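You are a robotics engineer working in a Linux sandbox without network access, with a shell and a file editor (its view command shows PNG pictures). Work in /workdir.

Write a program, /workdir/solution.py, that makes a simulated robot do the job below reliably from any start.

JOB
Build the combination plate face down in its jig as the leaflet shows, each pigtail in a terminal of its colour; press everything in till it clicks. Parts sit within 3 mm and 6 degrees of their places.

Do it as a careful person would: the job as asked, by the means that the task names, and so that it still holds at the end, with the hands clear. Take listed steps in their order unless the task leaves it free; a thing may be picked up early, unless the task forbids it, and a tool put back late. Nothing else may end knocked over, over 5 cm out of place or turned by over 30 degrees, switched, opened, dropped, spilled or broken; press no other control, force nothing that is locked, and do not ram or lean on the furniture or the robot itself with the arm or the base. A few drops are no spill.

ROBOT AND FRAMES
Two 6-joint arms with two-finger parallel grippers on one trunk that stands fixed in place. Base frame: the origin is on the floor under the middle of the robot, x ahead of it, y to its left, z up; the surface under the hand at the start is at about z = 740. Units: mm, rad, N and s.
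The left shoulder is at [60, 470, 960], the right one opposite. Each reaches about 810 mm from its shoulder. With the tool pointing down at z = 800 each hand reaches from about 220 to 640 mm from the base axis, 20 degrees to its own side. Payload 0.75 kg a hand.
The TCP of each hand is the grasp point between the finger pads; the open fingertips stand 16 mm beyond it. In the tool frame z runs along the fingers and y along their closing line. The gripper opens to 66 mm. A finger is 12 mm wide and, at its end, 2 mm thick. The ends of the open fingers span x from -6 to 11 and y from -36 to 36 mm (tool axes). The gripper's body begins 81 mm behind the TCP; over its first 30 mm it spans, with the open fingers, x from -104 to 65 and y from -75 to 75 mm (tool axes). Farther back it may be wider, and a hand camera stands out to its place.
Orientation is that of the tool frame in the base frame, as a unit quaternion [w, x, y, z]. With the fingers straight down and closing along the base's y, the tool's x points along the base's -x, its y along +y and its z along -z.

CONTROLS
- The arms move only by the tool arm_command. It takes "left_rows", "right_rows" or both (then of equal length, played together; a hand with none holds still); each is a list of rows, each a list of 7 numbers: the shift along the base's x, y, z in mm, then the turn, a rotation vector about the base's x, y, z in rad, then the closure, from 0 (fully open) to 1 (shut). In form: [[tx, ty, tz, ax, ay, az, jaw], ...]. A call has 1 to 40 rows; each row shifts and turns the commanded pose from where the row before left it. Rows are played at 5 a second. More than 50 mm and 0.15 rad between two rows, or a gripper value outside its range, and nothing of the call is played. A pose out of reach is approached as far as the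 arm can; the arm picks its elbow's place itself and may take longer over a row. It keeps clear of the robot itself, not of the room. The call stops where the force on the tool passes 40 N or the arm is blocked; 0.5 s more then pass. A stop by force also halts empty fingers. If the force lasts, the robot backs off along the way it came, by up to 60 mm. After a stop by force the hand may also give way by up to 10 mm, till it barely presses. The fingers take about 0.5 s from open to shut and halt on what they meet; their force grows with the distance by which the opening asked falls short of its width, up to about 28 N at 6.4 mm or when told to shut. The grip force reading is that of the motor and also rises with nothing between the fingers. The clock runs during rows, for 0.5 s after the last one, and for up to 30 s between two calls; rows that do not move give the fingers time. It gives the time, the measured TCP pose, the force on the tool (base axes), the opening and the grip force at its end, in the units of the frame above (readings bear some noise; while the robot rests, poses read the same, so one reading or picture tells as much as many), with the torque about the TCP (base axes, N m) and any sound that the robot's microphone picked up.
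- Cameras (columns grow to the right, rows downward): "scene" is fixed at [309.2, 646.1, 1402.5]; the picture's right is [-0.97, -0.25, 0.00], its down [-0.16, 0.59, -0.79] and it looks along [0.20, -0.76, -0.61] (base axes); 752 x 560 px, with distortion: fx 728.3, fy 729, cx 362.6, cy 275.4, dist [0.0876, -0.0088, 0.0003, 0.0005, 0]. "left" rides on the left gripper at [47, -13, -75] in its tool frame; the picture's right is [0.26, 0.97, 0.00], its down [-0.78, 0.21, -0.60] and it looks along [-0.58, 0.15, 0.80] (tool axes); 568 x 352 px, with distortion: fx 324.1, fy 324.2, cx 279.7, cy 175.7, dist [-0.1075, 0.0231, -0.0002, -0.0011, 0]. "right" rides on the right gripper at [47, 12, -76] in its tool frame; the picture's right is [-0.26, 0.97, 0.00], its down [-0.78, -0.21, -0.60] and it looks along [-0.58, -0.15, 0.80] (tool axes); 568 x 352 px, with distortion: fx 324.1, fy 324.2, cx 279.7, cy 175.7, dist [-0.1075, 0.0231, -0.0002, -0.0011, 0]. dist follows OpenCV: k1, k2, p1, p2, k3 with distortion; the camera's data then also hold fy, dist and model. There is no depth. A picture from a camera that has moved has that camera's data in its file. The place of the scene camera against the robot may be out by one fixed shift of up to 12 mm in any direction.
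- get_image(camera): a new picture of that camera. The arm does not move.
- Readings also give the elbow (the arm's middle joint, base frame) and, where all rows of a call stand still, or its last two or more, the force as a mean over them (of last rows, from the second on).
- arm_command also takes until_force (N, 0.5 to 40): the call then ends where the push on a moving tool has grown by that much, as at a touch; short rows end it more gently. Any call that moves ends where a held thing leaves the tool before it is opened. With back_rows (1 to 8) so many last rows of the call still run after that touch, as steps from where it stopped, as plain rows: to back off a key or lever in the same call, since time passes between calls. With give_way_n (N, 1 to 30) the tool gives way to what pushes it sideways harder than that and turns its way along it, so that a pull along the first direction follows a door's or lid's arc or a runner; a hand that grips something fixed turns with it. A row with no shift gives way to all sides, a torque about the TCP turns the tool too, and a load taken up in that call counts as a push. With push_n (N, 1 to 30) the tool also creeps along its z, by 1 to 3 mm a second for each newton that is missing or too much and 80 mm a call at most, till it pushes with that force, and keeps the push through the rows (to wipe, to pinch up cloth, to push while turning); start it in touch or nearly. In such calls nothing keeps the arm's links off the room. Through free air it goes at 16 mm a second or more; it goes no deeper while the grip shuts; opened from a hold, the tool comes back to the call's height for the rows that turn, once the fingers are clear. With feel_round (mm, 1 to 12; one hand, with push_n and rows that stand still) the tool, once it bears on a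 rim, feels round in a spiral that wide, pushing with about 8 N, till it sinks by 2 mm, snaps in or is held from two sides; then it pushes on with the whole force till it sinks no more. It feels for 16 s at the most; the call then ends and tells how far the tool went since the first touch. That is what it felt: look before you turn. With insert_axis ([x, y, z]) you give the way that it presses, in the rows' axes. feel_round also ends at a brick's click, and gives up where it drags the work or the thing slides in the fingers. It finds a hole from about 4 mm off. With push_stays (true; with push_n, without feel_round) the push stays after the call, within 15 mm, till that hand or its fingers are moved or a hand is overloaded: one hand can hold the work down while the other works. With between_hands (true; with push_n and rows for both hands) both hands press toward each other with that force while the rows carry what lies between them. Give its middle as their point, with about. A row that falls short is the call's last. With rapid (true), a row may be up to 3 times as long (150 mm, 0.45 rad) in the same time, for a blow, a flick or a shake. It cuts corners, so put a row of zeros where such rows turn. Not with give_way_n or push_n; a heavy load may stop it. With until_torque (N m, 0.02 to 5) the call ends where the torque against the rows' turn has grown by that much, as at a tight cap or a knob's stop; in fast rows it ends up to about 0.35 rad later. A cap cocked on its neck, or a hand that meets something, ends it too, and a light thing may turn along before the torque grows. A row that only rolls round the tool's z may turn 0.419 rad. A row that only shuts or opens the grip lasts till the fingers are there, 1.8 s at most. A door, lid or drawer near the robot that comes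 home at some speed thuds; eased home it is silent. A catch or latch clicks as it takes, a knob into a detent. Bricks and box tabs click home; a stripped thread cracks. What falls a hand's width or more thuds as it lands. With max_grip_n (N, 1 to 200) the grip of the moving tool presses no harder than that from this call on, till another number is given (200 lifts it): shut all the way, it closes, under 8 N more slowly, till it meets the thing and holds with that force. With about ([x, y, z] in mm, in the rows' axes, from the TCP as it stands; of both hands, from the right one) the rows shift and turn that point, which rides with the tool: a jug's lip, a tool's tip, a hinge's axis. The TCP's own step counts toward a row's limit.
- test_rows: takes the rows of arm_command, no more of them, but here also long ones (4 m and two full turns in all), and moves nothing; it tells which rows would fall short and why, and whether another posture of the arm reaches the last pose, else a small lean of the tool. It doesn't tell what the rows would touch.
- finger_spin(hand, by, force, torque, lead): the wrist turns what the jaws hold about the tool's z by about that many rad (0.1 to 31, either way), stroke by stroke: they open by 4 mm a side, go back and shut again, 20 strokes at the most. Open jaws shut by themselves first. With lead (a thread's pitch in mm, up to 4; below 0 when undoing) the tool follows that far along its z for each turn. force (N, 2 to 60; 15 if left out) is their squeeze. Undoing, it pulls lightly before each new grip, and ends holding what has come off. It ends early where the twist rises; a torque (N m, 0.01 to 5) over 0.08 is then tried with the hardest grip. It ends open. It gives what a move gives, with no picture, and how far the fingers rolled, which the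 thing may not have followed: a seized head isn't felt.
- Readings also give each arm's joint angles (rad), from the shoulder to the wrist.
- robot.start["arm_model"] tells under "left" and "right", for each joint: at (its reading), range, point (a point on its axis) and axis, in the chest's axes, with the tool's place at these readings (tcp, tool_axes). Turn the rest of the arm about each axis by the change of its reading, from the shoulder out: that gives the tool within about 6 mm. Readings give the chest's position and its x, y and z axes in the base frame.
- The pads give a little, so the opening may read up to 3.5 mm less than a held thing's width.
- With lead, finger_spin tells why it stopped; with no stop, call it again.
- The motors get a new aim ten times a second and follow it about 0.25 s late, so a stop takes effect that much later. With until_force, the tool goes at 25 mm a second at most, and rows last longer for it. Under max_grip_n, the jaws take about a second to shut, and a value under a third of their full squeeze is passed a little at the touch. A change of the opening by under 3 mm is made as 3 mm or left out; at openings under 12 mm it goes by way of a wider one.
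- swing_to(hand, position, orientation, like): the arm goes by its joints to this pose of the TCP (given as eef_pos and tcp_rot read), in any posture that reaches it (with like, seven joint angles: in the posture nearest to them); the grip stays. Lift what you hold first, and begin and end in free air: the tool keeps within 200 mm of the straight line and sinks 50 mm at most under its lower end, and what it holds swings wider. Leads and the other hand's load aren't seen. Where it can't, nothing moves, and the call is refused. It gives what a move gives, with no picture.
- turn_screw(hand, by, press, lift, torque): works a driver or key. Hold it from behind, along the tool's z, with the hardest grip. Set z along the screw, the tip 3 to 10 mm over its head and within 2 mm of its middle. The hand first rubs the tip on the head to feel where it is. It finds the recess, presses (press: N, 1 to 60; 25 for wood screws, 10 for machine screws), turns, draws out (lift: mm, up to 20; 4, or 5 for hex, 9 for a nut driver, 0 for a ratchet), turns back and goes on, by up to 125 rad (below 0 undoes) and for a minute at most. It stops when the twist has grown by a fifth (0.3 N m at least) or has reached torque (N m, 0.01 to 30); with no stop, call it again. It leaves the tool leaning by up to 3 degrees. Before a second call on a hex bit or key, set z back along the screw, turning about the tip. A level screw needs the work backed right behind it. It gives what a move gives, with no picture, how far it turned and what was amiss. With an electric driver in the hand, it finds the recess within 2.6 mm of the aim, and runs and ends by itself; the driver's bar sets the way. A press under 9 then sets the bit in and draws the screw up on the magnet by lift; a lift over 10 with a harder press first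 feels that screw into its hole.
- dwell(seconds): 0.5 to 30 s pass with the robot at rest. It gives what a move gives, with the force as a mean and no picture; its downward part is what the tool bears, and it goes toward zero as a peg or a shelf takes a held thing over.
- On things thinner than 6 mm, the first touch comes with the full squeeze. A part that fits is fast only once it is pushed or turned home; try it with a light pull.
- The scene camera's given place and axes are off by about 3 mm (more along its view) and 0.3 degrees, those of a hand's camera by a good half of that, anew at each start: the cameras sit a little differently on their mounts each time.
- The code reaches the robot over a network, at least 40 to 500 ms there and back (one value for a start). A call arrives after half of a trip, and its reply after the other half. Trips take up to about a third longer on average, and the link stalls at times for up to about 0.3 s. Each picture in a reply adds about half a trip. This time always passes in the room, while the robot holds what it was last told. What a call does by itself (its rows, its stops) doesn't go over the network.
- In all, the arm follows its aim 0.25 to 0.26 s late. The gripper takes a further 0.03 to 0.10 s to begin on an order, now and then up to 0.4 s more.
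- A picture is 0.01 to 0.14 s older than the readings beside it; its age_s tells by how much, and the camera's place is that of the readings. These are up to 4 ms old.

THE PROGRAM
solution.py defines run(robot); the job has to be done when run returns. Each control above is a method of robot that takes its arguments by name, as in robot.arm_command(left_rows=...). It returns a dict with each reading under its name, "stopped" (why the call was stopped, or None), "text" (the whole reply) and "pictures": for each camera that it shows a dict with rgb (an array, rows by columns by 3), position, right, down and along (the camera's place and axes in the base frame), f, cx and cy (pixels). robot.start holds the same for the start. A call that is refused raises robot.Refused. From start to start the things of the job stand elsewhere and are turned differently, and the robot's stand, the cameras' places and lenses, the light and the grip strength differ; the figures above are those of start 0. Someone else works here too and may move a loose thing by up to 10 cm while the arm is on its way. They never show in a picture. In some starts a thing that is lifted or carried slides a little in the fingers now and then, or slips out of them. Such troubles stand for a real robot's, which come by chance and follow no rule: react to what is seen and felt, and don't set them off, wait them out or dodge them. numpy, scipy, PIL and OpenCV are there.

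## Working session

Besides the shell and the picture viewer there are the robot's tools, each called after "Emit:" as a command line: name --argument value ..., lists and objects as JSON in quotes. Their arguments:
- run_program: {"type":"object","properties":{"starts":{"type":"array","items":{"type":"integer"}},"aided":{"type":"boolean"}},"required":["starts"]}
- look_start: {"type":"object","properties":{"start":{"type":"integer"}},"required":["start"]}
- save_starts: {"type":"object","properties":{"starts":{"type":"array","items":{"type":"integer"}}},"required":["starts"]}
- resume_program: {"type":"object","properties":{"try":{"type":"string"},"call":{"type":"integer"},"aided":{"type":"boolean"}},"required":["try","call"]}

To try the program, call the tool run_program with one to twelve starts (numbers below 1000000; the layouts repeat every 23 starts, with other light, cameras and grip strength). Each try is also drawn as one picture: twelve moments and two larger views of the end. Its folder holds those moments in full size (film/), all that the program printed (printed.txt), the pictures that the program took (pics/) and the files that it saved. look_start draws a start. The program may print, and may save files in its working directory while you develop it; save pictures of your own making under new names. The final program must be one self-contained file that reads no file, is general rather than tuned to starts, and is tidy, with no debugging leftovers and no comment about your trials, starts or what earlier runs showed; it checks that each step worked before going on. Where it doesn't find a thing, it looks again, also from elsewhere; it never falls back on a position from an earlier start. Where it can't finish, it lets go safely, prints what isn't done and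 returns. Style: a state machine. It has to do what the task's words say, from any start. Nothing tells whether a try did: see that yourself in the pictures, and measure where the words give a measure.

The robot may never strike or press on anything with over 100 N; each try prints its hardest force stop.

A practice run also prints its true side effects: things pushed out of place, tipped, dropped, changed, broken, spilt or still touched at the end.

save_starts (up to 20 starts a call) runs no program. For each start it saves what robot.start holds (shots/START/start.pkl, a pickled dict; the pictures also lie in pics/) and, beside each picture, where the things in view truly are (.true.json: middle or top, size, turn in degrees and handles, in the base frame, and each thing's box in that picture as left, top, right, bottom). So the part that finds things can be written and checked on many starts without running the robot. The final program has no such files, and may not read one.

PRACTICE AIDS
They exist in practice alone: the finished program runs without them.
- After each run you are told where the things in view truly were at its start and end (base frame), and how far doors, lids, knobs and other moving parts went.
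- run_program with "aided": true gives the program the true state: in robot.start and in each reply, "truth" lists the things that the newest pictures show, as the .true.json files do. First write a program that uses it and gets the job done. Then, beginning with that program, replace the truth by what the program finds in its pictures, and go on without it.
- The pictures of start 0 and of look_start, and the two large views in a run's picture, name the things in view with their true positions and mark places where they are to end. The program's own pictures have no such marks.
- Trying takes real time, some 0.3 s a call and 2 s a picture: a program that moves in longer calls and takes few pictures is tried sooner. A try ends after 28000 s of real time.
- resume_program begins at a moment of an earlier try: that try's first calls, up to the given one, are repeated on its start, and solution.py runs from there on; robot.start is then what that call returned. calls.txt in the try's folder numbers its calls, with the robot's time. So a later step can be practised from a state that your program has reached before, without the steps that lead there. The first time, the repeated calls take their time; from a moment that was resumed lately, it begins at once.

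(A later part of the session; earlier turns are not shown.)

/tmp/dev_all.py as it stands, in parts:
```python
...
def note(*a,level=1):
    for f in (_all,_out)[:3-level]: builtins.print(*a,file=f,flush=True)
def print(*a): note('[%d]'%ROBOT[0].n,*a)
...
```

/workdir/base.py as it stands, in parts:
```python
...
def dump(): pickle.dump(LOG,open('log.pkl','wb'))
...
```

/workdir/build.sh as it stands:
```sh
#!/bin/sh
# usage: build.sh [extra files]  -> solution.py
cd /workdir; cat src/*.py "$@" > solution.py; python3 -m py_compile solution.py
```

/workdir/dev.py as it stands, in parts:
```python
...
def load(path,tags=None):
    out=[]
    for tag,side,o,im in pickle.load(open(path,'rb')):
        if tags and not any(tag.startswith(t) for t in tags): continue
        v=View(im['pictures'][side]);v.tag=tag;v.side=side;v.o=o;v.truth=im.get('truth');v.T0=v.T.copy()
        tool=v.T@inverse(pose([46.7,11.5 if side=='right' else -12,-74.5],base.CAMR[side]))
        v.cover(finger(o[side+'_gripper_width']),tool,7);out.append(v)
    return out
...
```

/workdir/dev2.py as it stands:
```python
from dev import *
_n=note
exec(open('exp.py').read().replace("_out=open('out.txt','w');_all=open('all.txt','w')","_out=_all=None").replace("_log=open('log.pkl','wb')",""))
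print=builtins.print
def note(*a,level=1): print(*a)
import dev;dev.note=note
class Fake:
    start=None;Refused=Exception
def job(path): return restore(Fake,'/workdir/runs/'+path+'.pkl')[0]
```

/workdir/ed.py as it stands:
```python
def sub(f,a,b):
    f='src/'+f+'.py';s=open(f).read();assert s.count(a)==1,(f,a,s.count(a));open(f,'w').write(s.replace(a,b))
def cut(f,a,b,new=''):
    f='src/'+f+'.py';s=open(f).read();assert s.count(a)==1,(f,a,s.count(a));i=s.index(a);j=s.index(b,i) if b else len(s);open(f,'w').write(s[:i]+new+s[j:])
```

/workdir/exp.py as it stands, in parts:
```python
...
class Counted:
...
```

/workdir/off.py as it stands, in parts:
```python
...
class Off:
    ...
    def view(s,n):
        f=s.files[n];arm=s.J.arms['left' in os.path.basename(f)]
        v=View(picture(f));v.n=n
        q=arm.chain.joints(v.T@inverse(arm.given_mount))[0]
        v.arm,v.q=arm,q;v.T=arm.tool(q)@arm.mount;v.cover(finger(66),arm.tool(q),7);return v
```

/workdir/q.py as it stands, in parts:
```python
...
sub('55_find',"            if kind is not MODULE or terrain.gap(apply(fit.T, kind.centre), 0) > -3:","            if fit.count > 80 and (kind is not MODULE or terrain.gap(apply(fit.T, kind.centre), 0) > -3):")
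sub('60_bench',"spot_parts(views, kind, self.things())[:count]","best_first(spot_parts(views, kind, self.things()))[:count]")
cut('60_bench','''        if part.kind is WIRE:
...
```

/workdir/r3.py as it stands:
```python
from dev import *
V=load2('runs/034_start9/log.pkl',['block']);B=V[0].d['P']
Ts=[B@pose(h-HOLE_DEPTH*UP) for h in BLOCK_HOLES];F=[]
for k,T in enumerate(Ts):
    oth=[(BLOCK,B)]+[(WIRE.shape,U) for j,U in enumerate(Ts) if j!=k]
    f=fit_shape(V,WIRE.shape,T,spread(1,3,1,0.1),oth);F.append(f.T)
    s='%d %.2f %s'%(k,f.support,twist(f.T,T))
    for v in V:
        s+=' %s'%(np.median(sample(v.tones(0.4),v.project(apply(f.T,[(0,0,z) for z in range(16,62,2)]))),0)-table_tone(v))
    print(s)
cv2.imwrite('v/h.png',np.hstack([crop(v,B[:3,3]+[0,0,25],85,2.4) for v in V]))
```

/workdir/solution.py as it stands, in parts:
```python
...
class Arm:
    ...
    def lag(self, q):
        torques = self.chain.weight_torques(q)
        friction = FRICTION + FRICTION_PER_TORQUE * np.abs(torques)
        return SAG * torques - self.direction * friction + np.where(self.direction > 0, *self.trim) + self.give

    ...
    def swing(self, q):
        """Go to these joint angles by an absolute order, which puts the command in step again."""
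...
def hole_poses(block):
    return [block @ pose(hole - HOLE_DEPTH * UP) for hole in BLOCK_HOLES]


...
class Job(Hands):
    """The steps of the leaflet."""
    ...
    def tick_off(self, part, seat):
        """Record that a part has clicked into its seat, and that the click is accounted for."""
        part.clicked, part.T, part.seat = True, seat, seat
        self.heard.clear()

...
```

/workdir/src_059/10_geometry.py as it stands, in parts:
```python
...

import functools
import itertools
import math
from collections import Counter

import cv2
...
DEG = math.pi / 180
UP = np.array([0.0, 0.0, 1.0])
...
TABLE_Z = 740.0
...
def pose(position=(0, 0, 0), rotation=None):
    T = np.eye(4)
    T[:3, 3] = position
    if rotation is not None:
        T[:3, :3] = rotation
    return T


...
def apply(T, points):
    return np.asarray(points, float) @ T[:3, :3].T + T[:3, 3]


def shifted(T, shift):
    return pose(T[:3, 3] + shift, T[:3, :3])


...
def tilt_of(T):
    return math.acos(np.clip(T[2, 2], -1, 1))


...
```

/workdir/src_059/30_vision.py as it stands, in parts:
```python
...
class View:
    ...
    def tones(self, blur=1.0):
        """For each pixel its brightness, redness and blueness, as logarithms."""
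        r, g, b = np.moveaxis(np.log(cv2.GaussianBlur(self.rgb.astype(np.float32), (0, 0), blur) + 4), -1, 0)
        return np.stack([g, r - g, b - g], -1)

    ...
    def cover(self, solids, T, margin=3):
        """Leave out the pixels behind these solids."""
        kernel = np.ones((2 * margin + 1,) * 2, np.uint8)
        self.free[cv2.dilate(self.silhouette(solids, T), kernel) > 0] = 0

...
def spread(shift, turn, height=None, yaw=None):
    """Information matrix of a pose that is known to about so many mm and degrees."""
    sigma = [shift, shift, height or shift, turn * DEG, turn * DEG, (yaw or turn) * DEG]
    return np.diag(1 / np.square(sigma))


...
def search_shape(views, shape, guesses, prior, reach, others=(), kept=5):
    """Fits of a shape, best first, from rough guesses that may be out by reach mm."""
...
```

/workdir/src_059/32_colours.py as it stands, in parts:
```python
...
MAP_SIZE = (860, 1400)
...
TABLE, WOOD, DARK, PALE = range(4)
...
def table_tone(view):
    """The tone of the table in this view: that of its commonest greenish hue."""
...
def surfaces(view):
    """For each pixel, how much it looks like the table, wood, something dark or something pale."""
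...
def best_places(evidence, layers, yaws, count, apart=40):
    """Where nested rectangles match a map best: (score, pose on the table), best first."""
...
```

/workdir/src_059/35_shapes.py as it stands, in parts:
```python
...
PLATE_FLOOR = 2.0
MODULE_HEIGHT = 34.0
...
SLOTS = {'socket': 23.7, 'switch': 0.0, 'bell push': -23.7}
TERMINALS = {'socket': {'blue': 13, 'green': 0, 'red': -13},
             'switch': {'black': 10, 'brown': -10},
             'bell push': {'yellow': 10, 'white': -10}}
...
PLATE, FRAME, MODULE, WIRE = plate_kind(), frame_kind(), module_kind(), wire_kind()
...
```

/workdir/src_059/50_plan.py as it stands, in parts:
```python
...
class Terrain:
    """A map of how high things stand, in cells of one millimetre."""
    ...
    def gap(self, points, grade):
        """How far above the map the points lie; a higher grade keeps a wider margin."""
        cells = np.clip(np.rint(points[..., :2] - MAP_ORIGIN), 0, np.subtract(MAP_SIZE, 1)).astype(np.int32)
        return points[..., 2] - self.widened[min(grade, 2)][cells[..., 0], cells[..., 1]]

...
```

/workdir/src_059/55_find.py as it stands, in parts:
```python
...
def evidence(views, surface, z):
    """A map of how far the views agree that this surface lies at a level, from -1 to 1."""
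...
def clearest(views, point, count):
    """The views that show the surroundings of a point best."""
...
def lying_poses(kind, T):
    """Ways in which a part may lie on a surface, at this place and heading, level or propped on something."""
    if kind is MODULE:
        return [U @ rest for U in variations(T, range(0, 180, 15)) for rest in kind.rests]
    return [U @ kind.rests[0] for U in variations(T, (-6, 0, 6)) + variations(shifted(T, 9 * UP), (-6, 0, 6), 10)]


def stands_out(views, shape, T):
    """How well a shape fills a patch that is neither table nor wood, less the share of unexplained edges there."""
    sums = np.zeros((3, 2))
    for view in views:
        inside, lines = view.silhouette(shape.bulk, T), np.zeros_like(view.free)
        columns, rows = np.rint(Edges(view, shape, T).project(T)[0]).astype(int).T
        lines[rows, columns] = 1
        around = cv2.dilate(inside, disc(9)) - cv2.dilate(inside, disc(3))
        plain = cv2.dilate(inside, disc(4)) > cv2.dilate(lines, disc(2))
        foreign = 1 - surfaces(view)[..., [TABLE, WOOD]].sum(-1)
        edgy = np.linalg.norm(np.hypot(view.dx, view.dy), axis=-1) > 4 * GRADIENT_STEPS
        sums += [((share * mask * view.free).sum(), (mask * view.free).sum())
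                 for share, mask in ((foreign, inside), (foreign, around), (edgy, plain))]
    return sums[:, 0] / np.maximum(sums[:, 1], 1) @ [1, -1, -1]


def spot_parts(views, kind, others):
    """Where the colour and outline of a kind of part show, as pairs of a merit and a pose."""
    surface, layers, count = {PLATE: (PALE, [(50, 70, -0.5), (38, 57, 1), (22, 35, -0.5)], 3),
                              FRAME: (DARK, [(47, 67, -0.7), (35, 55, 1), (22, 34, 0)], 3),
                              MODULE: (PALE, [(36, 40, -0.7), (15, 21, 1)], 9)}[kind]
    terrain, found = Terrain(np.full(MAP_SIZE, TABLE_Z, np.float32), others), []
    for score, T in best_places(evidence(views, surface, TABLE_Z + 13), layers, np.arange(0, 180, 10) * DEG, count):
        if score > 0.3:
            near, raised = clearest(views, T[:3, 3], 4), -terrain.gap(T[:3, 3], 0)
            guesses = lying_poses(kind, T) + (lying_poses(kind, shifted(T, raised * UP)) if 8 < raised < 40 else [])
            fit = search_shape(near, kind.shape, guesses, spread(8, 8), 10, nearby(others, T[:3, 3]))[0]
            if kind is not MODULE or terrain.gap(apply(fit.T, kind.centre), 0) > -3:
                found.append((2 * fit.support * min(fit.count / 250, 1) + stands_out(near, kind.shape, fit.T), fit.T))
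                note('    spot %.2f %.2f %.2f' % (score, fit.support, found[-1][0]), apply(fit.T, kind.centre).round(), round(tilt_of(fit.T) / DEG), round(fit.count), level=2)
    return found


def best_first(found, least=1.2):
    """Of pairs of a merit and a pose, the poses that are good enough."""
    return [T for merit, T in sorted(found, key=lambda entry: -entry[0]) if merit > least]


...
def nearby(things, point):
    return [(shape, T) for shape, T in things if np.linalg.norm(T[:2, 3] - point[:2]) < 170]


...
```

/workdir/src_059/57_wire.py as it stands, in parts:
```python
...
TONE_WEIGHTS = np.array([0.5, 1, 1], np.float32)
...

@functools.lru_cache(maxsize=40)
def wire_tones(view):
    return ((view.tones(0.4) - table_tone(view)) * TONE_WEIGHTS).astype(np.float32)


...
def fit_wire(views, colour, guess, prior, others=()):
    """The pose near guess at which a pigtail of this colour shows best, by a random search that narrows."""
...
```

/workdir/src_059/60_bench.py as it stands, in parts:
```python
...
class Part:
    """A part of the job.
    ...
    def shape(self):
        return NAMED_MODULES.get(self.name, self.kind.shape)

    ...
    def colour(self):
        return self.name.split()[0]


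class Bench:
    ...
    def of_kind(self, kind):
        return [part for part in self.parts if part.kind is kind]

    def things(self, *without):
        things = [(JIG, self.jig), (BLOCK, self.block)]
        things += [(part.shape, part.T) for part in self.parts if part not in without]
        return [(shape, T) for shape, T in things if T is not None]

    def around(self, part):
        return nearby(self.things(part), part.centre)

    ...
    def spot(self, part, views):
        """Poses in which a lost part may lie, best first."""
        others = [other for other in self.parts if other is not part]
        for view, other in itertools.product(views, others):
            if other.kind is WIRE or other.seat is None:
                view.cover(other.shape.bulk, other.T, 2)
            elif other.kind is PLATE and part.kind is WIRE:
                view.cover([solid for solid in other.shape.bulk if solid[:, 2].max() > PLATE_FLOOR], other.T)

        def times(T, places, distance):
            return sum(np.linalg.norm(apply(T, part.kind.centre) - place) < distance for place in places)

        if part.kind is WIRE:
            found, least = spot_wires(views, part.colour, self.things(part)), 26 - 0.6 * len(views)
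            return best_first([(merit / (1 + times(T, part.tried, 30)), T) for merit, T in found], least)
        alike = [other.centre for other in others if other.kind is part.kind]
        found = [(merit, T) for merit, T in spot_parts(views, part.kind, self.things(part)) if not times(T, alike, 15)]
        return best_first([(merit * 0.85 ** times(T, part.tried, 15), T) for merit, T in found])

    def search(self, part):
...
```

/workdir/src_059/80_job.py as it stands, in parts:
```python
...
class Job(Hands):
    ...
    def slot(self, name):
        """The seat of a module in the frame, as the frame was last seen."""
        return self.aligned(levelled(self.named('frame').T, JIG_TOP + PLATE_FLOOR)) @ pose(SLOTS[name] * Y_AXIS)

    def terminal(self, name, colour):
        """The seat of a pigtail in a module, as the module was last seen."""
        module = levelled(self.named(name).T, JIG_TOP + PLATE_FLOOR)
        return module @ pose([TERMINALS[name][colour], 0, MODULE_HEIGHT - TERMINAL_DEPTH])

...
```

View /workdir/v/a123.png

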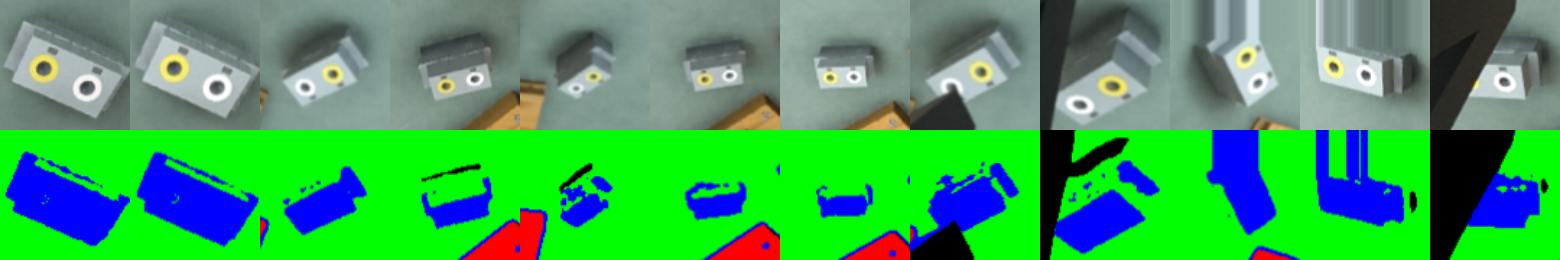

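```bash
cd /workdir && grep -l "^def spot_parts" src/*.py; grep -h "^def spot_parts" -A17 src/*.py | tail -7; grep -h "^MODULE = " -A3 src/*.py; cat ed.py; grep -hn "^PLATE = \|^FRAME = " src/*.py; grep -l "^PLATE = " src/*.py; head -12 src/55_find.py; grep -h "QUICK_SWEEP =\|CLOSE_SWEEP =\|^WORK_AREA\|^ENOUGH_SUPPORT" src/*.py; awk '$1>=890 && $1<=1050 && $3=="get_image" {printf "%s:%d ", $1, $2}' runs/062_start123/calls.txt; awk '$4=="get_image" && $1>=830 && $1<=1000 {printf "%s:%d ", $1, $2}' runs/062_start123/calls.txt
```

```text
src/55_find.py
            if kind is not MODULE or terrain.gap(apply(fit.T, kind.centre), 0) > -3:
                found.append((2 * fit.support * min(fit.count / 250, 1) + stands_out(near, kind.shape, fit.T), fit.T))
                note('    spot %.2f %.2f %.2f' % (score, fit.support, found[-1][0]), apply(fit.T, kind.centre).round(), round(tilt_of(fit.T) / DEG), round(fit.count), level=2)
    return found


def best_first(found, least=1.2):
def sub(f,a,b):
    f='src/'+f+'.py';s=open(f).read();assert s.count(a)==1,(f,a,s.count(a));open(f,'w').write(s.replace(a,b))
def cut(f,a,b,new=''):
    f='src/'+f+'.py';s=open(f).read();assert s.count(a)==1,(f,a,s.count(a));i=s.index(a);j=s.index(b,i) if b else len(s);open(f,'w').write(s[:i]+new+s[j:])


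# ---------------------------------------------------------------------------
# Finding things in pictures.
# ---------------------------------------------------------------------------

UNKNOWN_TOP = TABLE_Z + 95
STAND_SLOPE, STAND_TOP = 1.9, TABLE_Z + 290

# The tone of each terminal's ring against its module, and of each pigtail against the table.
RING_TONES = {'blue': (-0.2, -0.72, 0.18), 'green': (-0.48, -0.74, -0.2), 'red': (-1.0, 0.9, 0.18),
              'black': (-1.15, 0.0, 0.02), 'brown': (-0.84, 0.36, -0.2),
WORK_AREA = (np.abs(GRID[..., 0] - 470) < 260) & (np.abs(GRID[..., 1]) < 500)
QUICK_SWEEP = ([(x, y) for y in (320, 160, 0, -180, -360) for x in (350, 600)], 380)
CLOSE_SWEEP = ([(x, y) for y in (400, 240, 80, -90, -270, -440) for x in (280, 470, 650)], 285)
ENOUGH_SUPPORT = {PLATE: (0.45, 0.4), FRAME: (0.36, 0.32), MODULE: (0.45, 0.37), WIRE: (0.5, 0.3)}
830:1443 833:1448 836:1454 839:1457 842:1461 845:1466 848:1469 853:1482 856:1488 859:1491 862:1495 865:1500 868:1504 871:1507 875:1533 878:1539 881:1544 884:1547 887:1552 890:1556 895:1571 898:1577 901:1582 904:1585 907:1590 910:1594 913:1599 918:1611 921:1615 924:1619 929:1640 932:1644 935:1648 938:1654 941:1658 944:1662 947:1668 950:1672 953:1676 956:1681 959:1684 964:1697 967:1703 970:1707 973:1711 976:1716 979:1719 982:1723 986:1748 989:1754 992:1759 995:1762 998:1766 
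```

Emit:
save_starts --starts '[110,112,114,116,118,119,120,121,122,124,125,126,127,128,129,131]'

```text
shots/110: start.pkl, pics/000_scene.true.json, pics/000_right.true.json, pics/000_left.true.json
shots/112: start.pkl, pics/000_scene.true.json, pics/000_right.true.json, pics/000_left.true.json
shots/114: start.pkl, pics/000_scene.true.json, pics/000_right.true.json, pics/000_left.true.json
shots/116: start.pkl, pics/000_scene.true.json, pics/000_right.true.json, pics/000_left.true.json
shots/118: start.pkl, pics/000_scene.true.json, pics/000_right.true.json, pics/000_left.true.json
shots/119: start.pkl, pics/000_scene.true.json, pics/000_right.true.json, pics/000_left.true.json
shots/120: start.pkl, pics/000_scene.true.json, pics/000_right.true.json, pics/000_left.true.json
shots/121: start.pkl, pics/000_scene.true.json, pics/000_right.true.json, pics/000_left.true.json
shots/122: start.pkl, pics/000_scene.true.json, pics/000_right.true.json, pics/000_left.true.json
shots/124: start.pkl, pics/000_scene.true.json, pics/000_right.true.json, pics/000_left.true.json
shots/125: start.pkl, pics/000_scene.true.json, pics/000_right.true.json, pics/000_left.true.json
shots/126: start.pkl, pics/000_scene.true.json, pics/000_right.true.json, pics/000_left.true.json
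shots/127: start.pkl, pics/000_scene.true.json, pics/000_right.true.json, pics/000_left.true.json
shots/128: start.pkl, pics/000_scene.true.json, pics/000_right.true.json, pics/000_left.true.json
shots/129: start.pkl, pics/000_scene.true.json, pics/000_right.true.json, pics/000_left.true.json
shots/131: start.pkl, pics/000_scene.true.json, pics/000_right.true.json, pics/000_left.true.json
```

```bash
cd /workdir && grep -h "^def module_kind" -A16 src/*.py | grep -i rest; python3 - <<'E'
from ed import *
cut('55_find','def spot_parts(','def best_first(','''def likely_places(views, kind):
    """Places on the table where the colours match one of the patterns of a kind of part."""
    places = []
    for surface, height, layers, count in PATTERNS[kind]:
        matches = best_places(evidence(views, surface, TABLE_Z + height), layers, np.arange(0, 180, 10) * DEG, count)
        places += [T for score, T in matches
                   if score > 0.3 and all(np.linalg.norm(T[:2, 3] - U[:2, 3]) > 6 for U in places)]
    return places


def spot_parts(views, kind, others):
    """Where the colour and outline of a kind of part show, as pairs of a merit and a pose."""
    terrain, found = Terrain(np.full(MAP_SIZE, TABLE_Z, np.float32), others), []
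    for T in likely_places(views, kind):
        near, raised = clearest(views, T[:3, 3], 4), -terrain.gap(T[:3, 3], 0)
        guesses = lying_poses(kind, T) + (lying_poses(kind, shifted(T, raised * UP)) if 8 < raised < 40 else [])
        fit = search_shape(near, kind.shape, guesses, spread(8, 8), 10, nearby(others, T[:3, 3]))[0]
        if kind is not MODULE or terrain.gap(apply(fit.T, kind.centre), 0) > -3:
            found.append((2 * fit.support * min(fit.count / 250, 1) + stands_out(near, kind.shape, fit.T), fit.T))
            note('    spot %.2f %.2f' % (fit.support, found[-1][0]), apply(fit.T, kind.centre).round(), round(tilt_of(fit.T) / DEG), round(fit.count), level=2)
    return [(merit, T) for merit, T in found
            if not any(rival > merit and np.linalg.norm(apply(T, kind.centre) - apply(U, kind.centre)) < 20
                       for rival, U in found)]


''')
sub('55_find','''# The tone of each terminal's ring''','''# How parts show from above: a surface, its height, nested rectangles, and how many matches are worth a fit.
# A module has one pattern as it lies and one as it stands, when its shaded sides may look like the table.
PATTERNS = {PLATE: [(PALE, 13, [(50, 70, -0.5), (38, 57, 1), (22, 35, -0.5)], 3)],
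            FRAME: [(DARK, 13, [(47, 67, -0.7), (35, 55, 1), (22, 34, 0)], 3)],
            MODULE: [(PALE, 13, [(36, 40, -0.7), (15, 21, 1)], 9),
                     (PALE, MODULE_HEIGHT - 3, [(32, 40, -0.7), (9, 19, 1)], 6)]}

# The tone of each terminal's ring''')
E
cat > a123.py <<'E'
from off import *
o=Off('062_start123');J=o.J
dev.note=lambda *a,**k:None
for a,b in ((960,969),(960,1003),(960,1070),(1076,1085),(1076,1120)):
    vs=[o.view(n) for n in o.ns if a<=n<=b]
    f=sorted(spot_parts(vs,MODULE,J.things()),key=lambda e:-e[0])
    print(len(vs),[(round(float(m),2),apply(T,MODULE.centre).round().tolist(),round(tilt_of(T)/DEG)) for m,T in f[:3]])
E
time python3 a123.py; ls runs/062_start123/pics/*.png | sed 's/.*\///' | sort -n | awk -F_ '$1>760 && $1<960' | tr '\n' ' ' | sed 's/\.png//g; s/_right/r/g; s/_left/l/g'
```

```text
4 [(1.41, [413.0, -2.0, 757.0], 1), (0.28, [496.0, -396.0, 752.0], 170), (0.11, [727.0, -145.0, 761.0], 7)]
14 [(1.16, [413.0, -1.0, 757.0], 1), (0.99, [712.0, -199.0, 760.0], 177), (0.93, [727.0, -97.0, 754.0], 156)]
34 [(1.32, [412.0, -1.0, 757.0], 2), (1.09, [696.0, -332.0, 755.0], 159), (0.98, [707.0, -191.0, 752.0], 36)]
4 [(1.28, [413.0, -1.0, 758.0], 0), (0.5, [543.0, -59.0, 774.0], 176), (0.49, [502.0, -406.0, 747.0], 6)]
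14 [(1.39, [413.0, -1.0, 758.0], 0), (0.99, [712.0, -198.0, 760.0], 173), (0.94, [489.0, -395.0, 756.0], 14)]
773r 776r 779r 803r 806r 809r 812r 815r 819r 822r 825r 828r 831r 834r 840l 843l 846l 849l 852l 855l 858l 863r 866r 869r 875l 878l 881l 884l 887l 890l 893l 896l 899l 902l 905l 910r 913r 916r 919r 922r 926r 929r 933r 936r 939r 942r 945r 948r 953l 956l 
real	1m43.545s
user	1m46.235s
sys	0m0.772s
```

```bash
cd /workdir && python3 - <<'E'
from ed import *
sub('55_find','''        foreign = 1 - surfaces(view)[..., [TABLE, WOOD]].sum(-1)
''','''        light = view.tones()[..., 0]
        shaded = light < np.median(np.append(light[around * view.free > 0], 0)) - 0.2
        foreign = shaded | (surfaces(view)[..., [TABLE, WOOD]].sum(-1) == 0)
''')
sub('60_bench','''        return best_first([(merit * 0.85 ** times(T, part.tried, 15), T) for merit, T in found])
''','''        terrain = self.terrain(part)
        found = [(merit + 0.2 * (terrain.gap(apply(T, part.kind.centre), 0) > 0), T) for merit, T in found]
        return best_first([(merit * 0.85 ** times(T, part.tried, 15), T) for merit, T in found])
''')
sub('60_bench','''"""Poses in which a lost part may lie, best first."""''','''"""Poses in which a lost part may lie, best first. A place that used to be empty is the more likely."""''')
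E
python3 -c "
import json;d=json.load(open('shots/123/pics/000_scene.true.json'));print(type(d), str(d)[:300])"
cat > s6.py <<'E'
from off import *
dev.note=lambda *a,**k:None
for run in sys.argv[1:]:
    o=Off(run);J=o.J;n=run.split('start')[1];true={}
    for f in glob.glob(f'shots/{n}/pics/*.true.json'):
        d=json.load(open(f))
        for t in (d if isinstance(d,list) else d['things']): true[t['name']]=np.array(t.get('middle',t.get('top')))
    calls=[l.split() for l in open(o.run+'/calls.txt')]
    k=0
    for a,b in zip(calls,calls[1:]):
        k+=a[3]=='get_image'
        if k>=24 and float(b[1])-float(a[1])>12: break
    views=[o.view(m) for m in o.ns[:k]];s=f'{n} {k}v'
    for name,kind,count in (('frame',FRAME,1),('plate',PLATE,1),('module',MODULE,3)):
        f=spot_parts(views,kind,J.things());t=[];x=[0]
        for m,T in f: (t if any(nm.endswith(name) and np.linalg.norm(apply(T,kind.centre)-p)<12 for nm,p in true.items()) else x).append(m)
        s+=' | %d %.2f %.2f'%(len(t),min(t+[9]),max(x))
        for T in best_first(f)[:count]:
            J.parts.append(Part(name,kind,T))
            for v in views: v.cover(kind.shape.bulk,T)
    print(s,flush=True)
E
(python3 a123.py; python3 s6.py 061_start{110,112,114,116,118,119} 062_start120) > o1.txt 2>&1 &
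timeout 570 python3 s6.py 062_start{121,122,123,124,125,126,127,128,129,130,131} > o2.txt 2>&1; cat o1.txt o2.txt
```

```text
<class 'dict'> {'time_s': 0.0, 'things': [{'name': 'white face plate', 'centre': [351.0, 40.0, 744.0], 'size': [118.0, 79.0, 9.0], 'yaw': -30.0, 'tilt': 0, 'foot_top_z': [740.0, 749.0], 'box': [274, 266, 334, 309]}, {'name': 'black module frame', 'centre': [533.0, 134.0, 759.0], 'size': [112.0, 73.0, 16.0], 'yaw':
Traceback (most recent call last):
  File "/workdir/s6.py", line 16, in <module>
    for m,T in f: (t if any(nm.endswith(name) and np.linalg.norm(apply(T,kind.centre)-p)<12 for nm,p in true.items()) else x).append(m)
                        ~~~^^^^^^^^^^^^^^^^^^^^^^^^^^^^^^^^^^^^^^^^^^^^^^^^^^^^^^^^^^^^^^^^^^^^^^^^^^^^^^^^^^^^^^^^^^
  File "/workdir/s6.py", line 16, in <genexpr>
    for m,T in f: (t if any(nm.endswith(name) and np.linalg.norm(apply(T,kind.centre)-p)<12 for nm,p in true.items()) else x).append(m)
                                                                 ~~~~~~~~~~~~~~~~~~~~^~
TypeError: unsupported operand type(s) for -: 'float' and 'NoneType'
```

```bash
cd /workdir && sed -i "s/t.get('middle',t.get('top'))/t.get('centre',[0,0,0])/" s6.py; timeout 570 python3 s6.py 062_start{121,122,123,124,125,126,127,128,129,130,131} > o2.txt 2>&1; cat o1.txt o2.txt | cut -c1-200
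```

```text
4 [(1.49, [413.0, -2.0, 757.0], 1), (0.39, [496.0, -396.0, 752.0], 170), (0.21, [481.0, -362.0, 756.0], 4)]
14 [(1.38, [413.0, -1.0, 757.0], 1), (0.87, [491.0, -400.0, 753.0], 3), (0.86, [727.0, -97.0, 754.0], 156)]
34 [(1.34, [412.0, -1.0, 757.0], 2), (0.96, [711.0, -435.0, 749.0], 164), (0.93, [696.0, -332.0, 755.0], 159)]
4 [(1.39, [413.0, -1.0, 758.0], 0), (0.6, [502.0, -406.0, 747.0], 6), (0.5, [543.0, -59.0, 774.0], 176)]
14 [(1.49, [413.0, -1.0, 758.0], 0), (0.94, [489.0, -395.0, 756.0], 14), (0.9, [712.0, -198.0, 760.0], 173)]
Traceback (most recent call last):
  File "/workdir/s6.py", line 4, in <module>
    o=Off(run);J=o.J;n=run.split('start')[1];true={}
  File "/workdir/off.py", line 14, in __init__
    guess=spot_jig([View(p) for p in R.start['pictures'].values()])[0]
          ~~~~~~~~~~~~~~~~~~~~~~~~~~~~~~~~~~~~~~~~~~~~~~~~~~~~~~~~~^^^
IndexError: list index out of range
121 24v | 1 1.63 0.42 | 1 1.87 0.92 | 3 1.84 0.88
122 24v | 1 1.50 0.72 | 1 2.04 0.23 | 3 1.64 0.85
123 24v | 1 1.50 0.46 | 1 2.09 0.57 | 3 1.82 0.85
124 24v | 1 1.54 0.53 | 1 1.70 0.62 | 3 1.83 0.96
125 24v | 1 1.45 0.50 | 1 1.71 0.44 | 3 1.82 0.97
126 24v | 1 1.60 0.62 | 1 1.98 0.20 | 3 1.80 0.87
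127 24v | 1 1.42 0.59 | 1 1.70 0.52 | 3 1.59 0.72
128 24v | 1 1.43 0.58 | 1 1.71 0.14 | 3 1.74 1.08
129 24v | 1 1.29 0.65 | 1 1.75 0.40 | 2 1.90 1.76
130 24v | 1 1.67 0.56 | 1 2.01 0.18 | 3 1.69 1.03
131 24v | 1 1.37 0.65 | 1 1.98 0.65 | 3 1.41 0.95
```

```bash
cd /workdir && cp src/55_find.py /tmp/55_both.py && python3 - <<'E'
from ed import *
sub('55_find','''        foreign = shaded | (surfaces(view)[..., [TABLE, WOOD]].sum(-1) == 0)
''','''        foreign = surfaces(view)[..., [TABLE, WOOD]].sum(-1) == 0
''')
sub('55_find','((foreign, inside), (foreign, around)','((foreign | shaded, inside), (foreign, around)')
E
(python3 s6.py 061_start{112,114,116,118,119} 062_start120; python3 a123.py) > o1.txt 2>&1 &
timeout 570 python3 s6.py 062_start{124,125,127,128,129,130,131} > o2.txt 2>&1; wait; cat o1.txt o2.txt | cut -c1-130
```

```text
112 24v | 1 1.94 0.00 | 1 2.23 0.43 | 3 1.92 1.09
114 24v | 1 1.76 0.98 | 1 2.11 0.75 | 3 1.75 1.00
116 24v | 1 1.57 0.37 | 1 1.94 1.01 | 3 1.48 1.02
118 24v | 1 1.74 0.00 | 1 2.08 0.58 | 3 1.89 0.99
119 24v | 1 1.77 0.88 | 1 2.07 0.91 | 3 1.71 1.05
120 24v | 1 1.76 0.79 | 1 1.85 0.30 | 3 1.60 1.10
4 [(1.63, [413.0, -2.0, 757.0], 1), (0.48, [496.0, -396.0, 752.0], 170), (0.29, [481.0, -362.0, 756.0], 4)]
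14 [(1.53, [413.0, -1.0, 757.0], 1), (0.99, [712.0, -199.0, 760.0], 177), (0.96, [727.0, -97.0, 754.0], 156)]
34 [(1.48, [412.0, -1.0, 757.0], 2), (1.1, [696.0, -332.0, 755.0], 159), (1.04, [711.0, -435.0, 749.0], 164)]
4 [(1.52, [413.0, -1.0, 758.0], 0), (0.67, [502.0, -406.0, 747.0], 6), (0.5, [543.0, -59.0, 774.0], 176)]
14 [(1.66, [413.0, -1.0, 758.0], 0), (1.02, [708.0, -468.0, 753.0], 165), (1.0, [489.0, -395.0, 756.0], 14)]
124 24v | 1 1.82 0.71 | 1 1.90 0.73 | 3 1.93 1.02
125 24v | 1 1.69 0.67 | 1 1.88 0.60 | 3 1.82 1.12
127 24v | 1 1.65 0.70 | 1 1.90 0.71 | 3 1.60 0.88
128 24v | 1 1.71 0.71 | 1 1.92 0.29 | 3 1.77 1.28
129 24v | 1 1.52 0.78 | 1 1.93 0.59 | 2 1.93 1.88
130 24v | 1 1.82 0.70 | 1 2.02 0.28 | 3 1.76 1.21
131 24v | 1 1.66 0.82 | 1 2.02 0.87 | 3 1.57 1.05
```

```bash
cd /workdir && grep -n "wire_tones\|TONE_WEIGHTS =" src/*.py | cut -c1-170; grep -n "best_first(" src/*.py | cut -c1-150; grep -h "^def fit_wire" -A36 src/*.py | grep -v "note("; ls runs/062_start130/pics/*.png | sed 's/.*\///' | sort -n | tail -30 | tr '\n' ' ' | sed 's/\.png//g; s/_right/r/g; s/_left/l/g'
```

```text
src/57_wire.py:11:TONE_WEIGHTS = np.array([0.5, 1, 1], np.float32)
src/57_wire.py:21:def wire_tones(view):
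src/57_wire.py:49:    pictures = [(view, wire_tones(view)) for view in views]
src/57_wire.py:77:        tones = wire_tones(view)
src/57_wire.py:86:    tones, random = wire_tones(view), np.random.default_rng(0)
src/55_find.py:133:def best_first(found, least=1.2):
src/60_bench.py:200:            poses = best_first(spot_parts(views, kind, self.things()))[:count]
src/60_bench.py:321:            return best_first([(merit / (1 + times(T, part.tried, 30)), T) for merit, T in found], least)
src/60_bench.py:326:        return best_first([(merit * 0.85 ** times(T, part.tried, 15), T) for merit, T in found])
def fit_wire(views, colour, guess, prior, others=()):
    """The pose near guess at which a pigtail of this colour shows best, by a random search that narrows."""
    pictures = [(view, wire_tones(view)) for view in views]
    random, covariance = np.random.default_rng(0), np.linalg.inv(prior)
    twists = np.zeros((50, 6))
    for width, children in ((1.5, 120), (0.8, 40), (0.4, 20), (0.2, 20), (0.1, 20), (0.05, 10)):
        parents = np.repeat(twists, children, 0)
        steps = width * random.multivariate_normal(np.zeros(6), covariance, len(parents))
        twists = np.vstack([twists, parents + steps])
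        feet, axes = guess[:3, 3] + twists[:, :3], Rotation.from_rotvec(twists[:, 3:]).apply(guess[:3, 2].copy())
        likeness, seen = sum(np.sum(wire_likeness(*picture, colour, feet, axes), -1) for picture in pictures)
        strain = ((twists @ prior) * twists).sum(1)
        best = np.argsort(np.sqrt(strain) + 0.05 * strain + 0.15 * seen - likeness)[:50]
        twists = twists[best]
    T = nudged(guess, twists[:10].mean(0))
    along = np.r_[T[:3, 2], 0, 0, 0] / 0.2
    fit = fit_shape(views, WIRE.shape, T, spread(0.7, 1.0) + np.outer(along, along), others, (2, 1.5, 1.5))
    return Fit(fit.T, fit.information, likeness[best[0]] / max(seen[best[0]], 1), seen[best[0]])


def wire_pose(foot, axis):
    """The pose of a pigtail that isn't upright, with its y axis level."""
    level = unit(np.cross(UP, axis))
    return pose(foot, np.c_[np.cross(level, axis), level, axis])


def wire_merit(views, colour, feet, axes):
    """How well pigtails show as a whole. Unlike other stripes, they have bare ends and don't go on past them."""
    merit = runs_on = 0
    for view in views:
        tones = wire_tones(view)
        likeness, seen = wire_likeness(view, tones, colour, feet, axes)
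        merit += ((likeness - 0.25 * seen) * (1 + is_bare(STATIONS))).sum(1)
        runs_on += wire_likeness(view, tones, colour, feet, axes, PAST_ENDS)[0].reshape(len(feet), 2, -1).sum(2)
    return merit - 4 * runs_on.max(1)


1370l 1371r 1376l 1377r 1395r 1398r 1401r 1404r 1410l 1413l 1418r 1421r 1424r 1427r 1430r 1433r 1436r 1439r 1444l 1447l 1452r 1455r 1458r 1461r 1464r 1467r 1471r 1474r 1479l 1484r 
```

```bash
cd /workdir && python3 - <<'E'
from ed import *
sub('55_find','least=1.2','least=1.3')
sub('10_geometry','import functools\n','')
sub('10_geometry','import math\n','import math\nimport weakref\n')
sub('57_wire','''@functools.lru_cache(maxsize=40)
def wire_tones(view):
    return ((view.tones(0.4) - table_tone(view)) * TONE_WEIGHTS).astype(np.float32)
''','''def wire_tones(view):
    if view not in KNOWN_TONES:
        KNOWN_TONES[view] = ((view.tones(0.4) - table_tone(view)) * TONE_WEIGHTS).astype(np.float32)
    return KNOWN_TONES[view]
''')
sub('57_wire','TONE_WEIGHTS = np.array([0.5, 1, 1], np.float32)\n','TONE_WEIGHTS = np.array([0.5, 1, 1], np.float32)\nKNOWN_TONES = weakref.WeakKeyDictionary()\n')
E
sed -n 7,13p src/10_geometry.py
cat > c1.py <<'E'
from off import *
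dev.note=lambda *a,**k:None
for run in sys.argv[1:]:
    o=Off(run);J=o.J
    for end in ([0,8,16] if '130' in run else [0]):
        ns=o.ns[:len(o.ns)-end]
        plate=Part('plate',PLATE,J.jig.copy());plate.clicked=True
        fr=Part('frame',FRAME,shifted(J.jig,PLATE_FLOOR*UP));J.parts=[plate,fr]
        J.parts+=[Part(n,MODULE,J.slot(n)) for n in SLOTS]
        J.parts+=[Part(c+' pigtail',WIRE,J.terminal(n,c)) for n in SLOTS for c in TERMINALS[n]]
        views=[o.view(n) for n in ns[-4:]];s=run[-3:]
        for p in J.of_kind(WIRE):
            f=fit_wire(views,p.colour,p.T,spread(1,1),J.around(p));s+=' %s %.2f/%.1f'%(p.colour[:3],f.support,tilt_of(f.T)/DEG)
        print(s,flush=True)
E
python3 c1.py 061_start{112,114,116,118,119} 062_start{120,121} > o1.txt 2>&1 &
timeout 570 python3 c1.py 062_start{130,122,124,125,127,128,129,131} > o2.txt 2>&1; wait; cat o1.txt o2.txt | cut -c1-130
```

```text
import itertools
import math
import weakref
from collections import Counter

import cv2
112 blu 0.68/0.1 gre 0.62/0.2 red 0.65/0.2 bla 0.54/0.3 bro 0.45/0.2 yel 0.71/0.3 whi 0.51/0.3
114 blu 0.70/0.1 gre 0.65/0.2 red 0.65/0.1 bla 0.50/0.4 bro 0.44/0.3 yel 0.75/0.1 whi 0.48/0.3
116 blu 0.68/0.2 gre 0.52/1.3 red 0.75/0.1 bla 0.55/1.3 bro 0.43/0.1 yel 0.64/0.5 whi 0.53/0.2
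118 blu 0.75/0.1 gre 0.63/0.2 red 0.72/0.2 bla 0.56/0.2 bro 0.52/0.1 yel 0.74/0.1 whi 0.58/0.0
119 blu 0.55/0.8 gre 0.48/0.5 red 0.61/0.2 bla 0.41/0.5 bro 0.49/0.1 yel 0.66/0.5 whi 0.56/0.4
120 blu 0.59/0.5 gre 0.57/0.9 red 0.74/0.2 bla 0.50/0.2 bro 0.42/0.2 yel 0.65/0.0 whi 0.52/0.1
121 blu 0.56/0.4 gre 0.54/0.3 red 0.70/0.4 bla 0.46/0.2 bro 0.42/0.6 yel 0.65/0.2 whi 0.56/0.9
130 blu 0.56/0.5 gre 0.57/0.9 red 0.72/0.2 bla 0.51/0.6 bro 0.44/0.6 yel 0.62/0.1 whi 0.52/0.4
130 blu 0.66/0.2 gre 0.56/0.3 red 0.75/0.3 bla 0.43/1.4 bro 0.50/0.3 yel 0.57/0.3 whi 0.56/2.5
130 blu 0.64/0.3 gre 0.61/0.4 red 0.74/0.2 bla 0.56/0.5 bro 0.44/0.3 yel 0.68/0.4 whi 0.59/0.5
122 blu 0.54/0.1 gre 0.48/0.2 red 0.74/0.1 bla 0.48/0.2 bro 0.48/1.2 yel 0.69/0.2 whi 0.48/1.1
124 blu 0.56/0.4 gre 0.61/0.2 red 0.75/0.1 bla 0.52/0.5 bro 0.45/0.1 yel 0.55/0.3 whi 0.57/0.3
125 blu 0.57/1.0 gre 0.53/0.2 red 0.61/0.1 bla 0.47/0.1 bro 0.49/0.5 yel 0.74/0.2 whi 0.57/0.1
127 blu 0.56/0.7 gre 0.56/1.3 red 0.70/0.2 bla 0.51/0.7 bro 0.42/0.7 yel 0.67/0.3 whi 0.59/0.3
128 blu 0.67/0.4 gre 0.64/0.3 red 0.69/0.1 bla 0.55/0.3 bro 0.44/0.2 yel 0.33/0.5 whi 0.52/0.2
129 blu 0.56/0.4 gre 0.49/0.3 red 0.61/0.2 bla 0.44/0.4 bro 0.56/0.1 yel 0.76/0.2 whi 0.59/0.2
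131 blu 0.63/0.3 gre 0.65/0.4 red 0.70/0.1 bla 0.44/0.3 bro 0.49/0.0 yel 0.77/0.5 whi 0.54/0.6
```

Emit:
run_program --starts '[123,126]'

```text
start 123: the program ran to its end; ended at 2220 s after 1329 calls; force stops 0; side effects: none; picture: runs/065_start123/film.png
truly, at the start (base frame, mm): white face plate middle [351.0, 40.0, 744.0], turned -30.0 degrees; black module frame middle [533.0, 134.0, 759.0], turned -165.0 degrees; white socket module middle [345.0, -256.0, 751.0], turned 131.0 degrees; cream switch module middle [408.0, -112.0, 751.0], turned -45.0 degrees; grey bell push module middle [459.0, -273.0, 751.0], turned -66.0 degrees; blue pigtail middle [598.0, -218.0, 788.0], turned -90.0 degrees; green pigtail middle [599.0, -250.0, 788.0], turned -90.0 degrees; red pigtail middle [561.0, -217.0, 788.0], turned -90.0 degrees; black pigtail middle [598.0, -282.0, 788.0], turned -90.0 degrees; brown pigtail middle [561.0, -249.0, 788.0], turned -90.0 degrees; yellow pigtail middle [597.0, -314.0, 788.0], turned -90.0 degrees; white pigtail middle [562.0, -282.0, 788.0], turned -90.0 degrees; third blue terminal lever middle [493.0, -414.0, 776.0], turned to 60.0 degrees (shut 0.0, open 60.0); third orange terminal lever middle [510.0, -406.0, 776.0], turned to 60.0 degrees (shut 0.0, open 60.0); second blue terminal lever middle [501.0, -432.0, 776.0], turned to 60.0 degrees (shut 0.0, open 60.0); second orange terminal lever middle [519.0, -424.0, 776.0], turned to 60.0 degrees (shut 0.0, open 60.0)
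truly, at the end (base frame, mm): white face plate middle [541.0, -79.0, 762.0], turned 90.0 degrees; black module frame middle [541.0, -79.0, 768.0], turned -90.0 degrees; white socket module middle [541.0, -55.0, 775.0], turned -90.0 degrees; cream switch module middle [541.0, -79.0, 775.0], turned -91.0 degrees; grey bell push module middle [541.0, -103.0, 775.0], turned -90.0 degrees; blue pigtail middle [554.0, -55.0, 819.0], turned -33.0 degrees; green pigtail middle [541.0, -55.0, 819.0], turned -64.0 degrees; red pigtail middle [528.0, -55.0, 819.0], turned -89.0 degrees; black pigtail middle [551.0, -80.0, 819.0], turned -15.0 degrees; brown pigtail middle [531.0, -79.0, 819.0], turned -118.0 degrees; yellow pigtail middle [551.0, -103.0, 819.0], turned 5.0 degrees; white pigtail middle [531.0, -103.0, 819.0], turned -33.0 degrees; third blue terminal lever middle [493.0, -414.0, 776.0], turned to 60.0 degrees (shut 0.0, open 60.0); second blue terminal lever middle [501.0, -432.0, 776.0], turned to 60.0 degrees (shut 0.0, open 60.0); first blue terminal lever middle [510.0, -450.0, 776.0], turned to 60.0 degrees (shut 0.0, open 60.0); third orange terminal lever middle [510.0, -406.0, 776.0], turned to 60.0 degrees (shut 0.0, open 60.0)
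truly, parts that move: third blue terminal lever turns from 0 (shut) to 60 (open) degrees: 60 at the start, 60 to 60 on the way, 60 at the end; third orange terminal lever turns from 0 (shut) to 60 (open) degrees: 60 at the start, 60 to 60 on the way, 60 at the end; second blue terminal lever turns from 0 (shut) to 60 (open) degrees: 60 at the start, 60 to 60 on the way, 60 at the end; second orange terminal lever turns from 0 (shut) to 60 (open) degrees: 60 at the start, 60 to 60 on the way, 60 at the end; first blue terminal lever turns from 0 (shut) to 60 (open) degrees: 60 at the start, 60 to 60 on the way, 60 at the end; first orange terminal lever turns from 0 (shut) to 60 (open) degrees: 60 at the start, 60 to 60 on the way, 60 at the end
Step: look round
Step: lay plate
Step: lay frame
Step: try frame
Step: turn frame
Step: lay frame
Step: try frame
Step: click frame
Step: fit module
Step: fit module
Step: fit module
Step: fit module
Step: read pigtails
Step: fit pigtail
Step: fit pigtail
Step: fit pigtail
Step: fit pigtail
Step: fit pigtail
Step: fit pigtail
Step: fit pigtail
Step: fit pigtail
Step: check
The plate is built.

start 126: the program ran to its end; ended at 2085 s after 1279 calls; force stops 0; side effects: none; picture: runs/065_start126/film.png
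truly, at the start (base frame, mm): white face plate middle [501.0, 119.0, 755.0], turned 37.0 degrees; black module frame middle [665.0, -255.0, 748.0], turned 78.0 degrees; white socket module middle [422.0, -183.0, 751.0], turned -139.0 degrees; cream switch module middle [429.0, -54.0, 751.0], turned -7.0 degrees; grey bell push module middle [348.0, -13.0, 751.0], turned -178.0 degrees; blue pigtail middle [598.0, -268.0, 788.0], turned -90.0 degrees; green pigtail middle [599.0, -300.0, 788.0], turned -90.0 degrees; red pigtail middle [561.0, -267.0, 788.0], turned -90.0 degrees; black pigtail middle [598.0, -332.0, 788.0], turned -90.0 degrees; brown pigtail middle [561.0, -298.0, 788.0], turned -90.0 degrees; yellow pigtail middle [597.0, -364.0, 788.0], turned -90.0 degrees; white pigtail middle [562.0, -332.0, 788.0], turned -90.0 degrees; third blue terminal lever middle [493.0, -464.0, 776.0], turned to 60.0 degrees (shut 0.0, open 60.0); third orange terminal lever middle [510.0, -456.0, 776.0], turned to 60.0 degrees (shut 0.0, open 60.0); second orange terminal lever middle [519.0, -474.0, 776.0], turned to 60.0 degrees (shut 0.0, open 60.0); first orange terminal lever middle [527.0, -491.0, 776.0], turned to 60.0 degrees (shut 0.0, open 60.0)
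truly, at the end (base frame, mm): white face plate middle [540.0, -130.0, 762.0], turned 90.0 degrees; black module frame middle [540.0, -130.0, 768.0], turned -90.0 degrees; white socket module middle [540.0, -106.0, 775.0], turned -90.0 degrees; cream switch module middle [540.0, -130.0, 775.0], turned -90.0 degrees; grey bell push module middle [540.0, -154.0, 775.0], turned -90.0 degrees; blue pigtail middle [553.0, -106.0, 819.0], turned -125.0 degrees; green pigtail middle [540.0, -106.0, 819.0], turned -36.0 degrees; red pigtail middle [527.0, -106.0, 819.0], turned -120.0 degrees; black pigtail middle [550.0, -130.0, 819.0], turned 115.0 degrees; brown pigtail middle [530.0, -130.0, 819.0], turned -125.0 degrees; yellow pigtail middle [550.0, -154.0, 819.0], turned 169.0 degrees; white pigtail middle [530.0, -153.0, 819.0], turned -89.0 degrees; third blue terminal lever middle [493.0, -464.0, 776.0], turned to 60.0 degrees (shut 0.0, open 60.0); second blue terminal lever middle [502.0, -482.0, 776.0], turned to 60.0 degrees (shut 0.0, open 60.0); third orange terminal lever middle [510.0, -456.0, 776.0], turned to 60.0 degrees (shut 0.0, open 60.0); first blue terminal lever middle [510.0, -499.0, 776.0], turned to 60.0 degrees (shut 0.0, open 60.0)
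truly, parts that move: third blue terminal lever turns from 0 (shut) to 60 (open) degrees: 60 at the start, 60 to 60 on the way, 60 at the end; third orange terminal lever turns from 0 (shut) to 60 (open) degrees: 60 at the start, 60 to 60 on the way, 60 at the end; second orange terminal lever turns from 0 (shut) to 60 (open) degrees: 60 at the start, 60 to 60 on the way, 60 at the end; first orange terminal lever turns from 0 (shut) to 60 (open) degrees: 60 at the start, 60 to 60 on the way, 60 at the end; second blue terminal lever turns from 0 (shut) to 60 (open) degrees: 60 at the start, 60 to 60 on the way, 60 at the end; first blue terminal lever turns from 0 (shut) to 60 (open) degrees: 60 at the start, 60 to 60 on the way, 60 at the end
Step: look round
Step: lay plate
Step: lay frame
Step: try frame
Step: turn frame
Step: lay frame
Step: try frame
Step: click frame
Step: fit module
Step: fit module
Step: fit module
Step: fit module
Step: read pigtails
Step: fit pigtail
Step: fit pigtail
Step: fit pigtail
Step: fit pigtail
Step: fit pigtail
Step: fit pigtail
Step: fit pigtail
Step: fit pigtail
Step: check
The plate is built.
```

```bash
cd /workdir && pkill -f mem.sh; cp solution.py final_065.py; rm -rf src_065; cp -r src src_065; awk 'NR%25==0' mem.txt | head -12; cat r1.py; tail -12 exp.py; tail -2 runs/062_start123/calls.txt; grep -n "^7[0-9][0-9] " runs/062_start123/calls.txt | grep get_image | cut -d: -f2 | awk '{printf "%s:%d ",$1,$2}'
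```

```text
00:42:52
Mem:            3984        1372        2275          13         567        2612
0.26
01:07:52
Mem:            3984         251        3817          13          78        3733
0.08
01:32:52
def run(robot):
    try:
        job,state=restore(robot,'/workdir/runs/052_start109/ck593.pkl');upgrade(job);ROBOT[0].n=643
        for a in job.arms: a.read(robot.start);a.command=a.q-a.lag(a.q);a.swing(a.joints(shifted(a.tool(),10*UP)))
        f=job.named('frame');f.T=f.seat=job.aligned(f.T)
        job.run('fit_module')
    except Exception: note(traceback.format_exc())
        p.__dict__.setdefault('riders',[])
        if 'T' in p.__dict__: p._T=p.__dict__.pop('T')
    job.setbacks=(Trouble,job.robot.Refused)
    for p in job.parts: p.__dict__.setdefault('presses',0);p.__dict__.setdefault('tried',[])
def run(robot):
    try:
        if robot.start['time']>0:
            def age(p):
                j=restore(robot,'/workdir/runs/'+p+'.pkl')[0];return abs(max(a.reply['time'] for a in j.arms)-robot.start['time'])+sum(100*np.abs(a.q-np.array(robot.start[a.side+'_joint angles'])[SEVEN]).max() for a in j.arms)
            job,state=restore(robot,'/workdir/runs/'+min(RESUME,key=age)+'.pkl');upgrade(job);job.run(patch(job,state))
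        else: Job(Counted(robot)).run()
    except Exception: note(traceback.format_exc())
1317 2390.7 s arm_command
1318 2391.6 s swing_to
719:1235 722:1242 725:1249 748:1284 751:1290 754:1296 757:1303 760:1311 764:1315 767:1322 770:1327 773:1330 776:1334 779:1338 784:1358 787:1363 790:1368 793:1372 796:1376 799:1381 
```

```bash
cd /workdir && sed -i '$d' a123.py && cat >> a123.py <<'E'
pickle.dump(dict(arms=[{k:getattr(a,k) for k in ('offsets','mount','footing','base')} for a in J.arms],ground=J.ground,jig=J.jig,block=J.block),open('state123.pkl','wb'))
print(list(vars(J.arms[0])))
E
python3 a123.py; cat > r3.py <<'E'
def run(robot):
    import resource
    try:
        d=pickle.load(open('/workdir/state123.pkl','rb'));J=Job(Counted(robot))
        for a,s in zip(J.arms,d['arms']):
            vars(a).update(s);a.command=a.q-a.lag(a.q);a.swing(a.q)
        J.ground,J.jig,J.block=d['ground'],d['jig'],d['block']
        J.parts=[Part('plate',PLATE,J.jig),Part('frame',FRAME,shifted(J.jig,PLATE_FLOOR*UP))]
        J.parts+=[Part(n,MODULE,J.slot(n)) for n in ('socket','switch')]
        for p in J.parts: J.tick_off(p,p.T)
        J.parts+=[Part('bell push',MODULE,pose([385,-85,740]))]+[Part('pigtail',WIRE,T) for T in hole_poses(J.block)]
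        J.run('fit_module')
    except Exception: note(traceback.format_exc())
    note('peak MB',resource.getrusage(resource.RUSAGE_SELF).ru_maxrss//1024)
E
./build.sh exp.py r3.py
```

```text
['robot', 'side', 'chain', 'heard', 'offsets', 'base', 'footing', 'q', 'opening', 'wrench', 'reply', 'given_mount', 'mount', 'direction', 'trim', 'give', 'command', 'in_step', 'jaw', 'load', 'grip']
```

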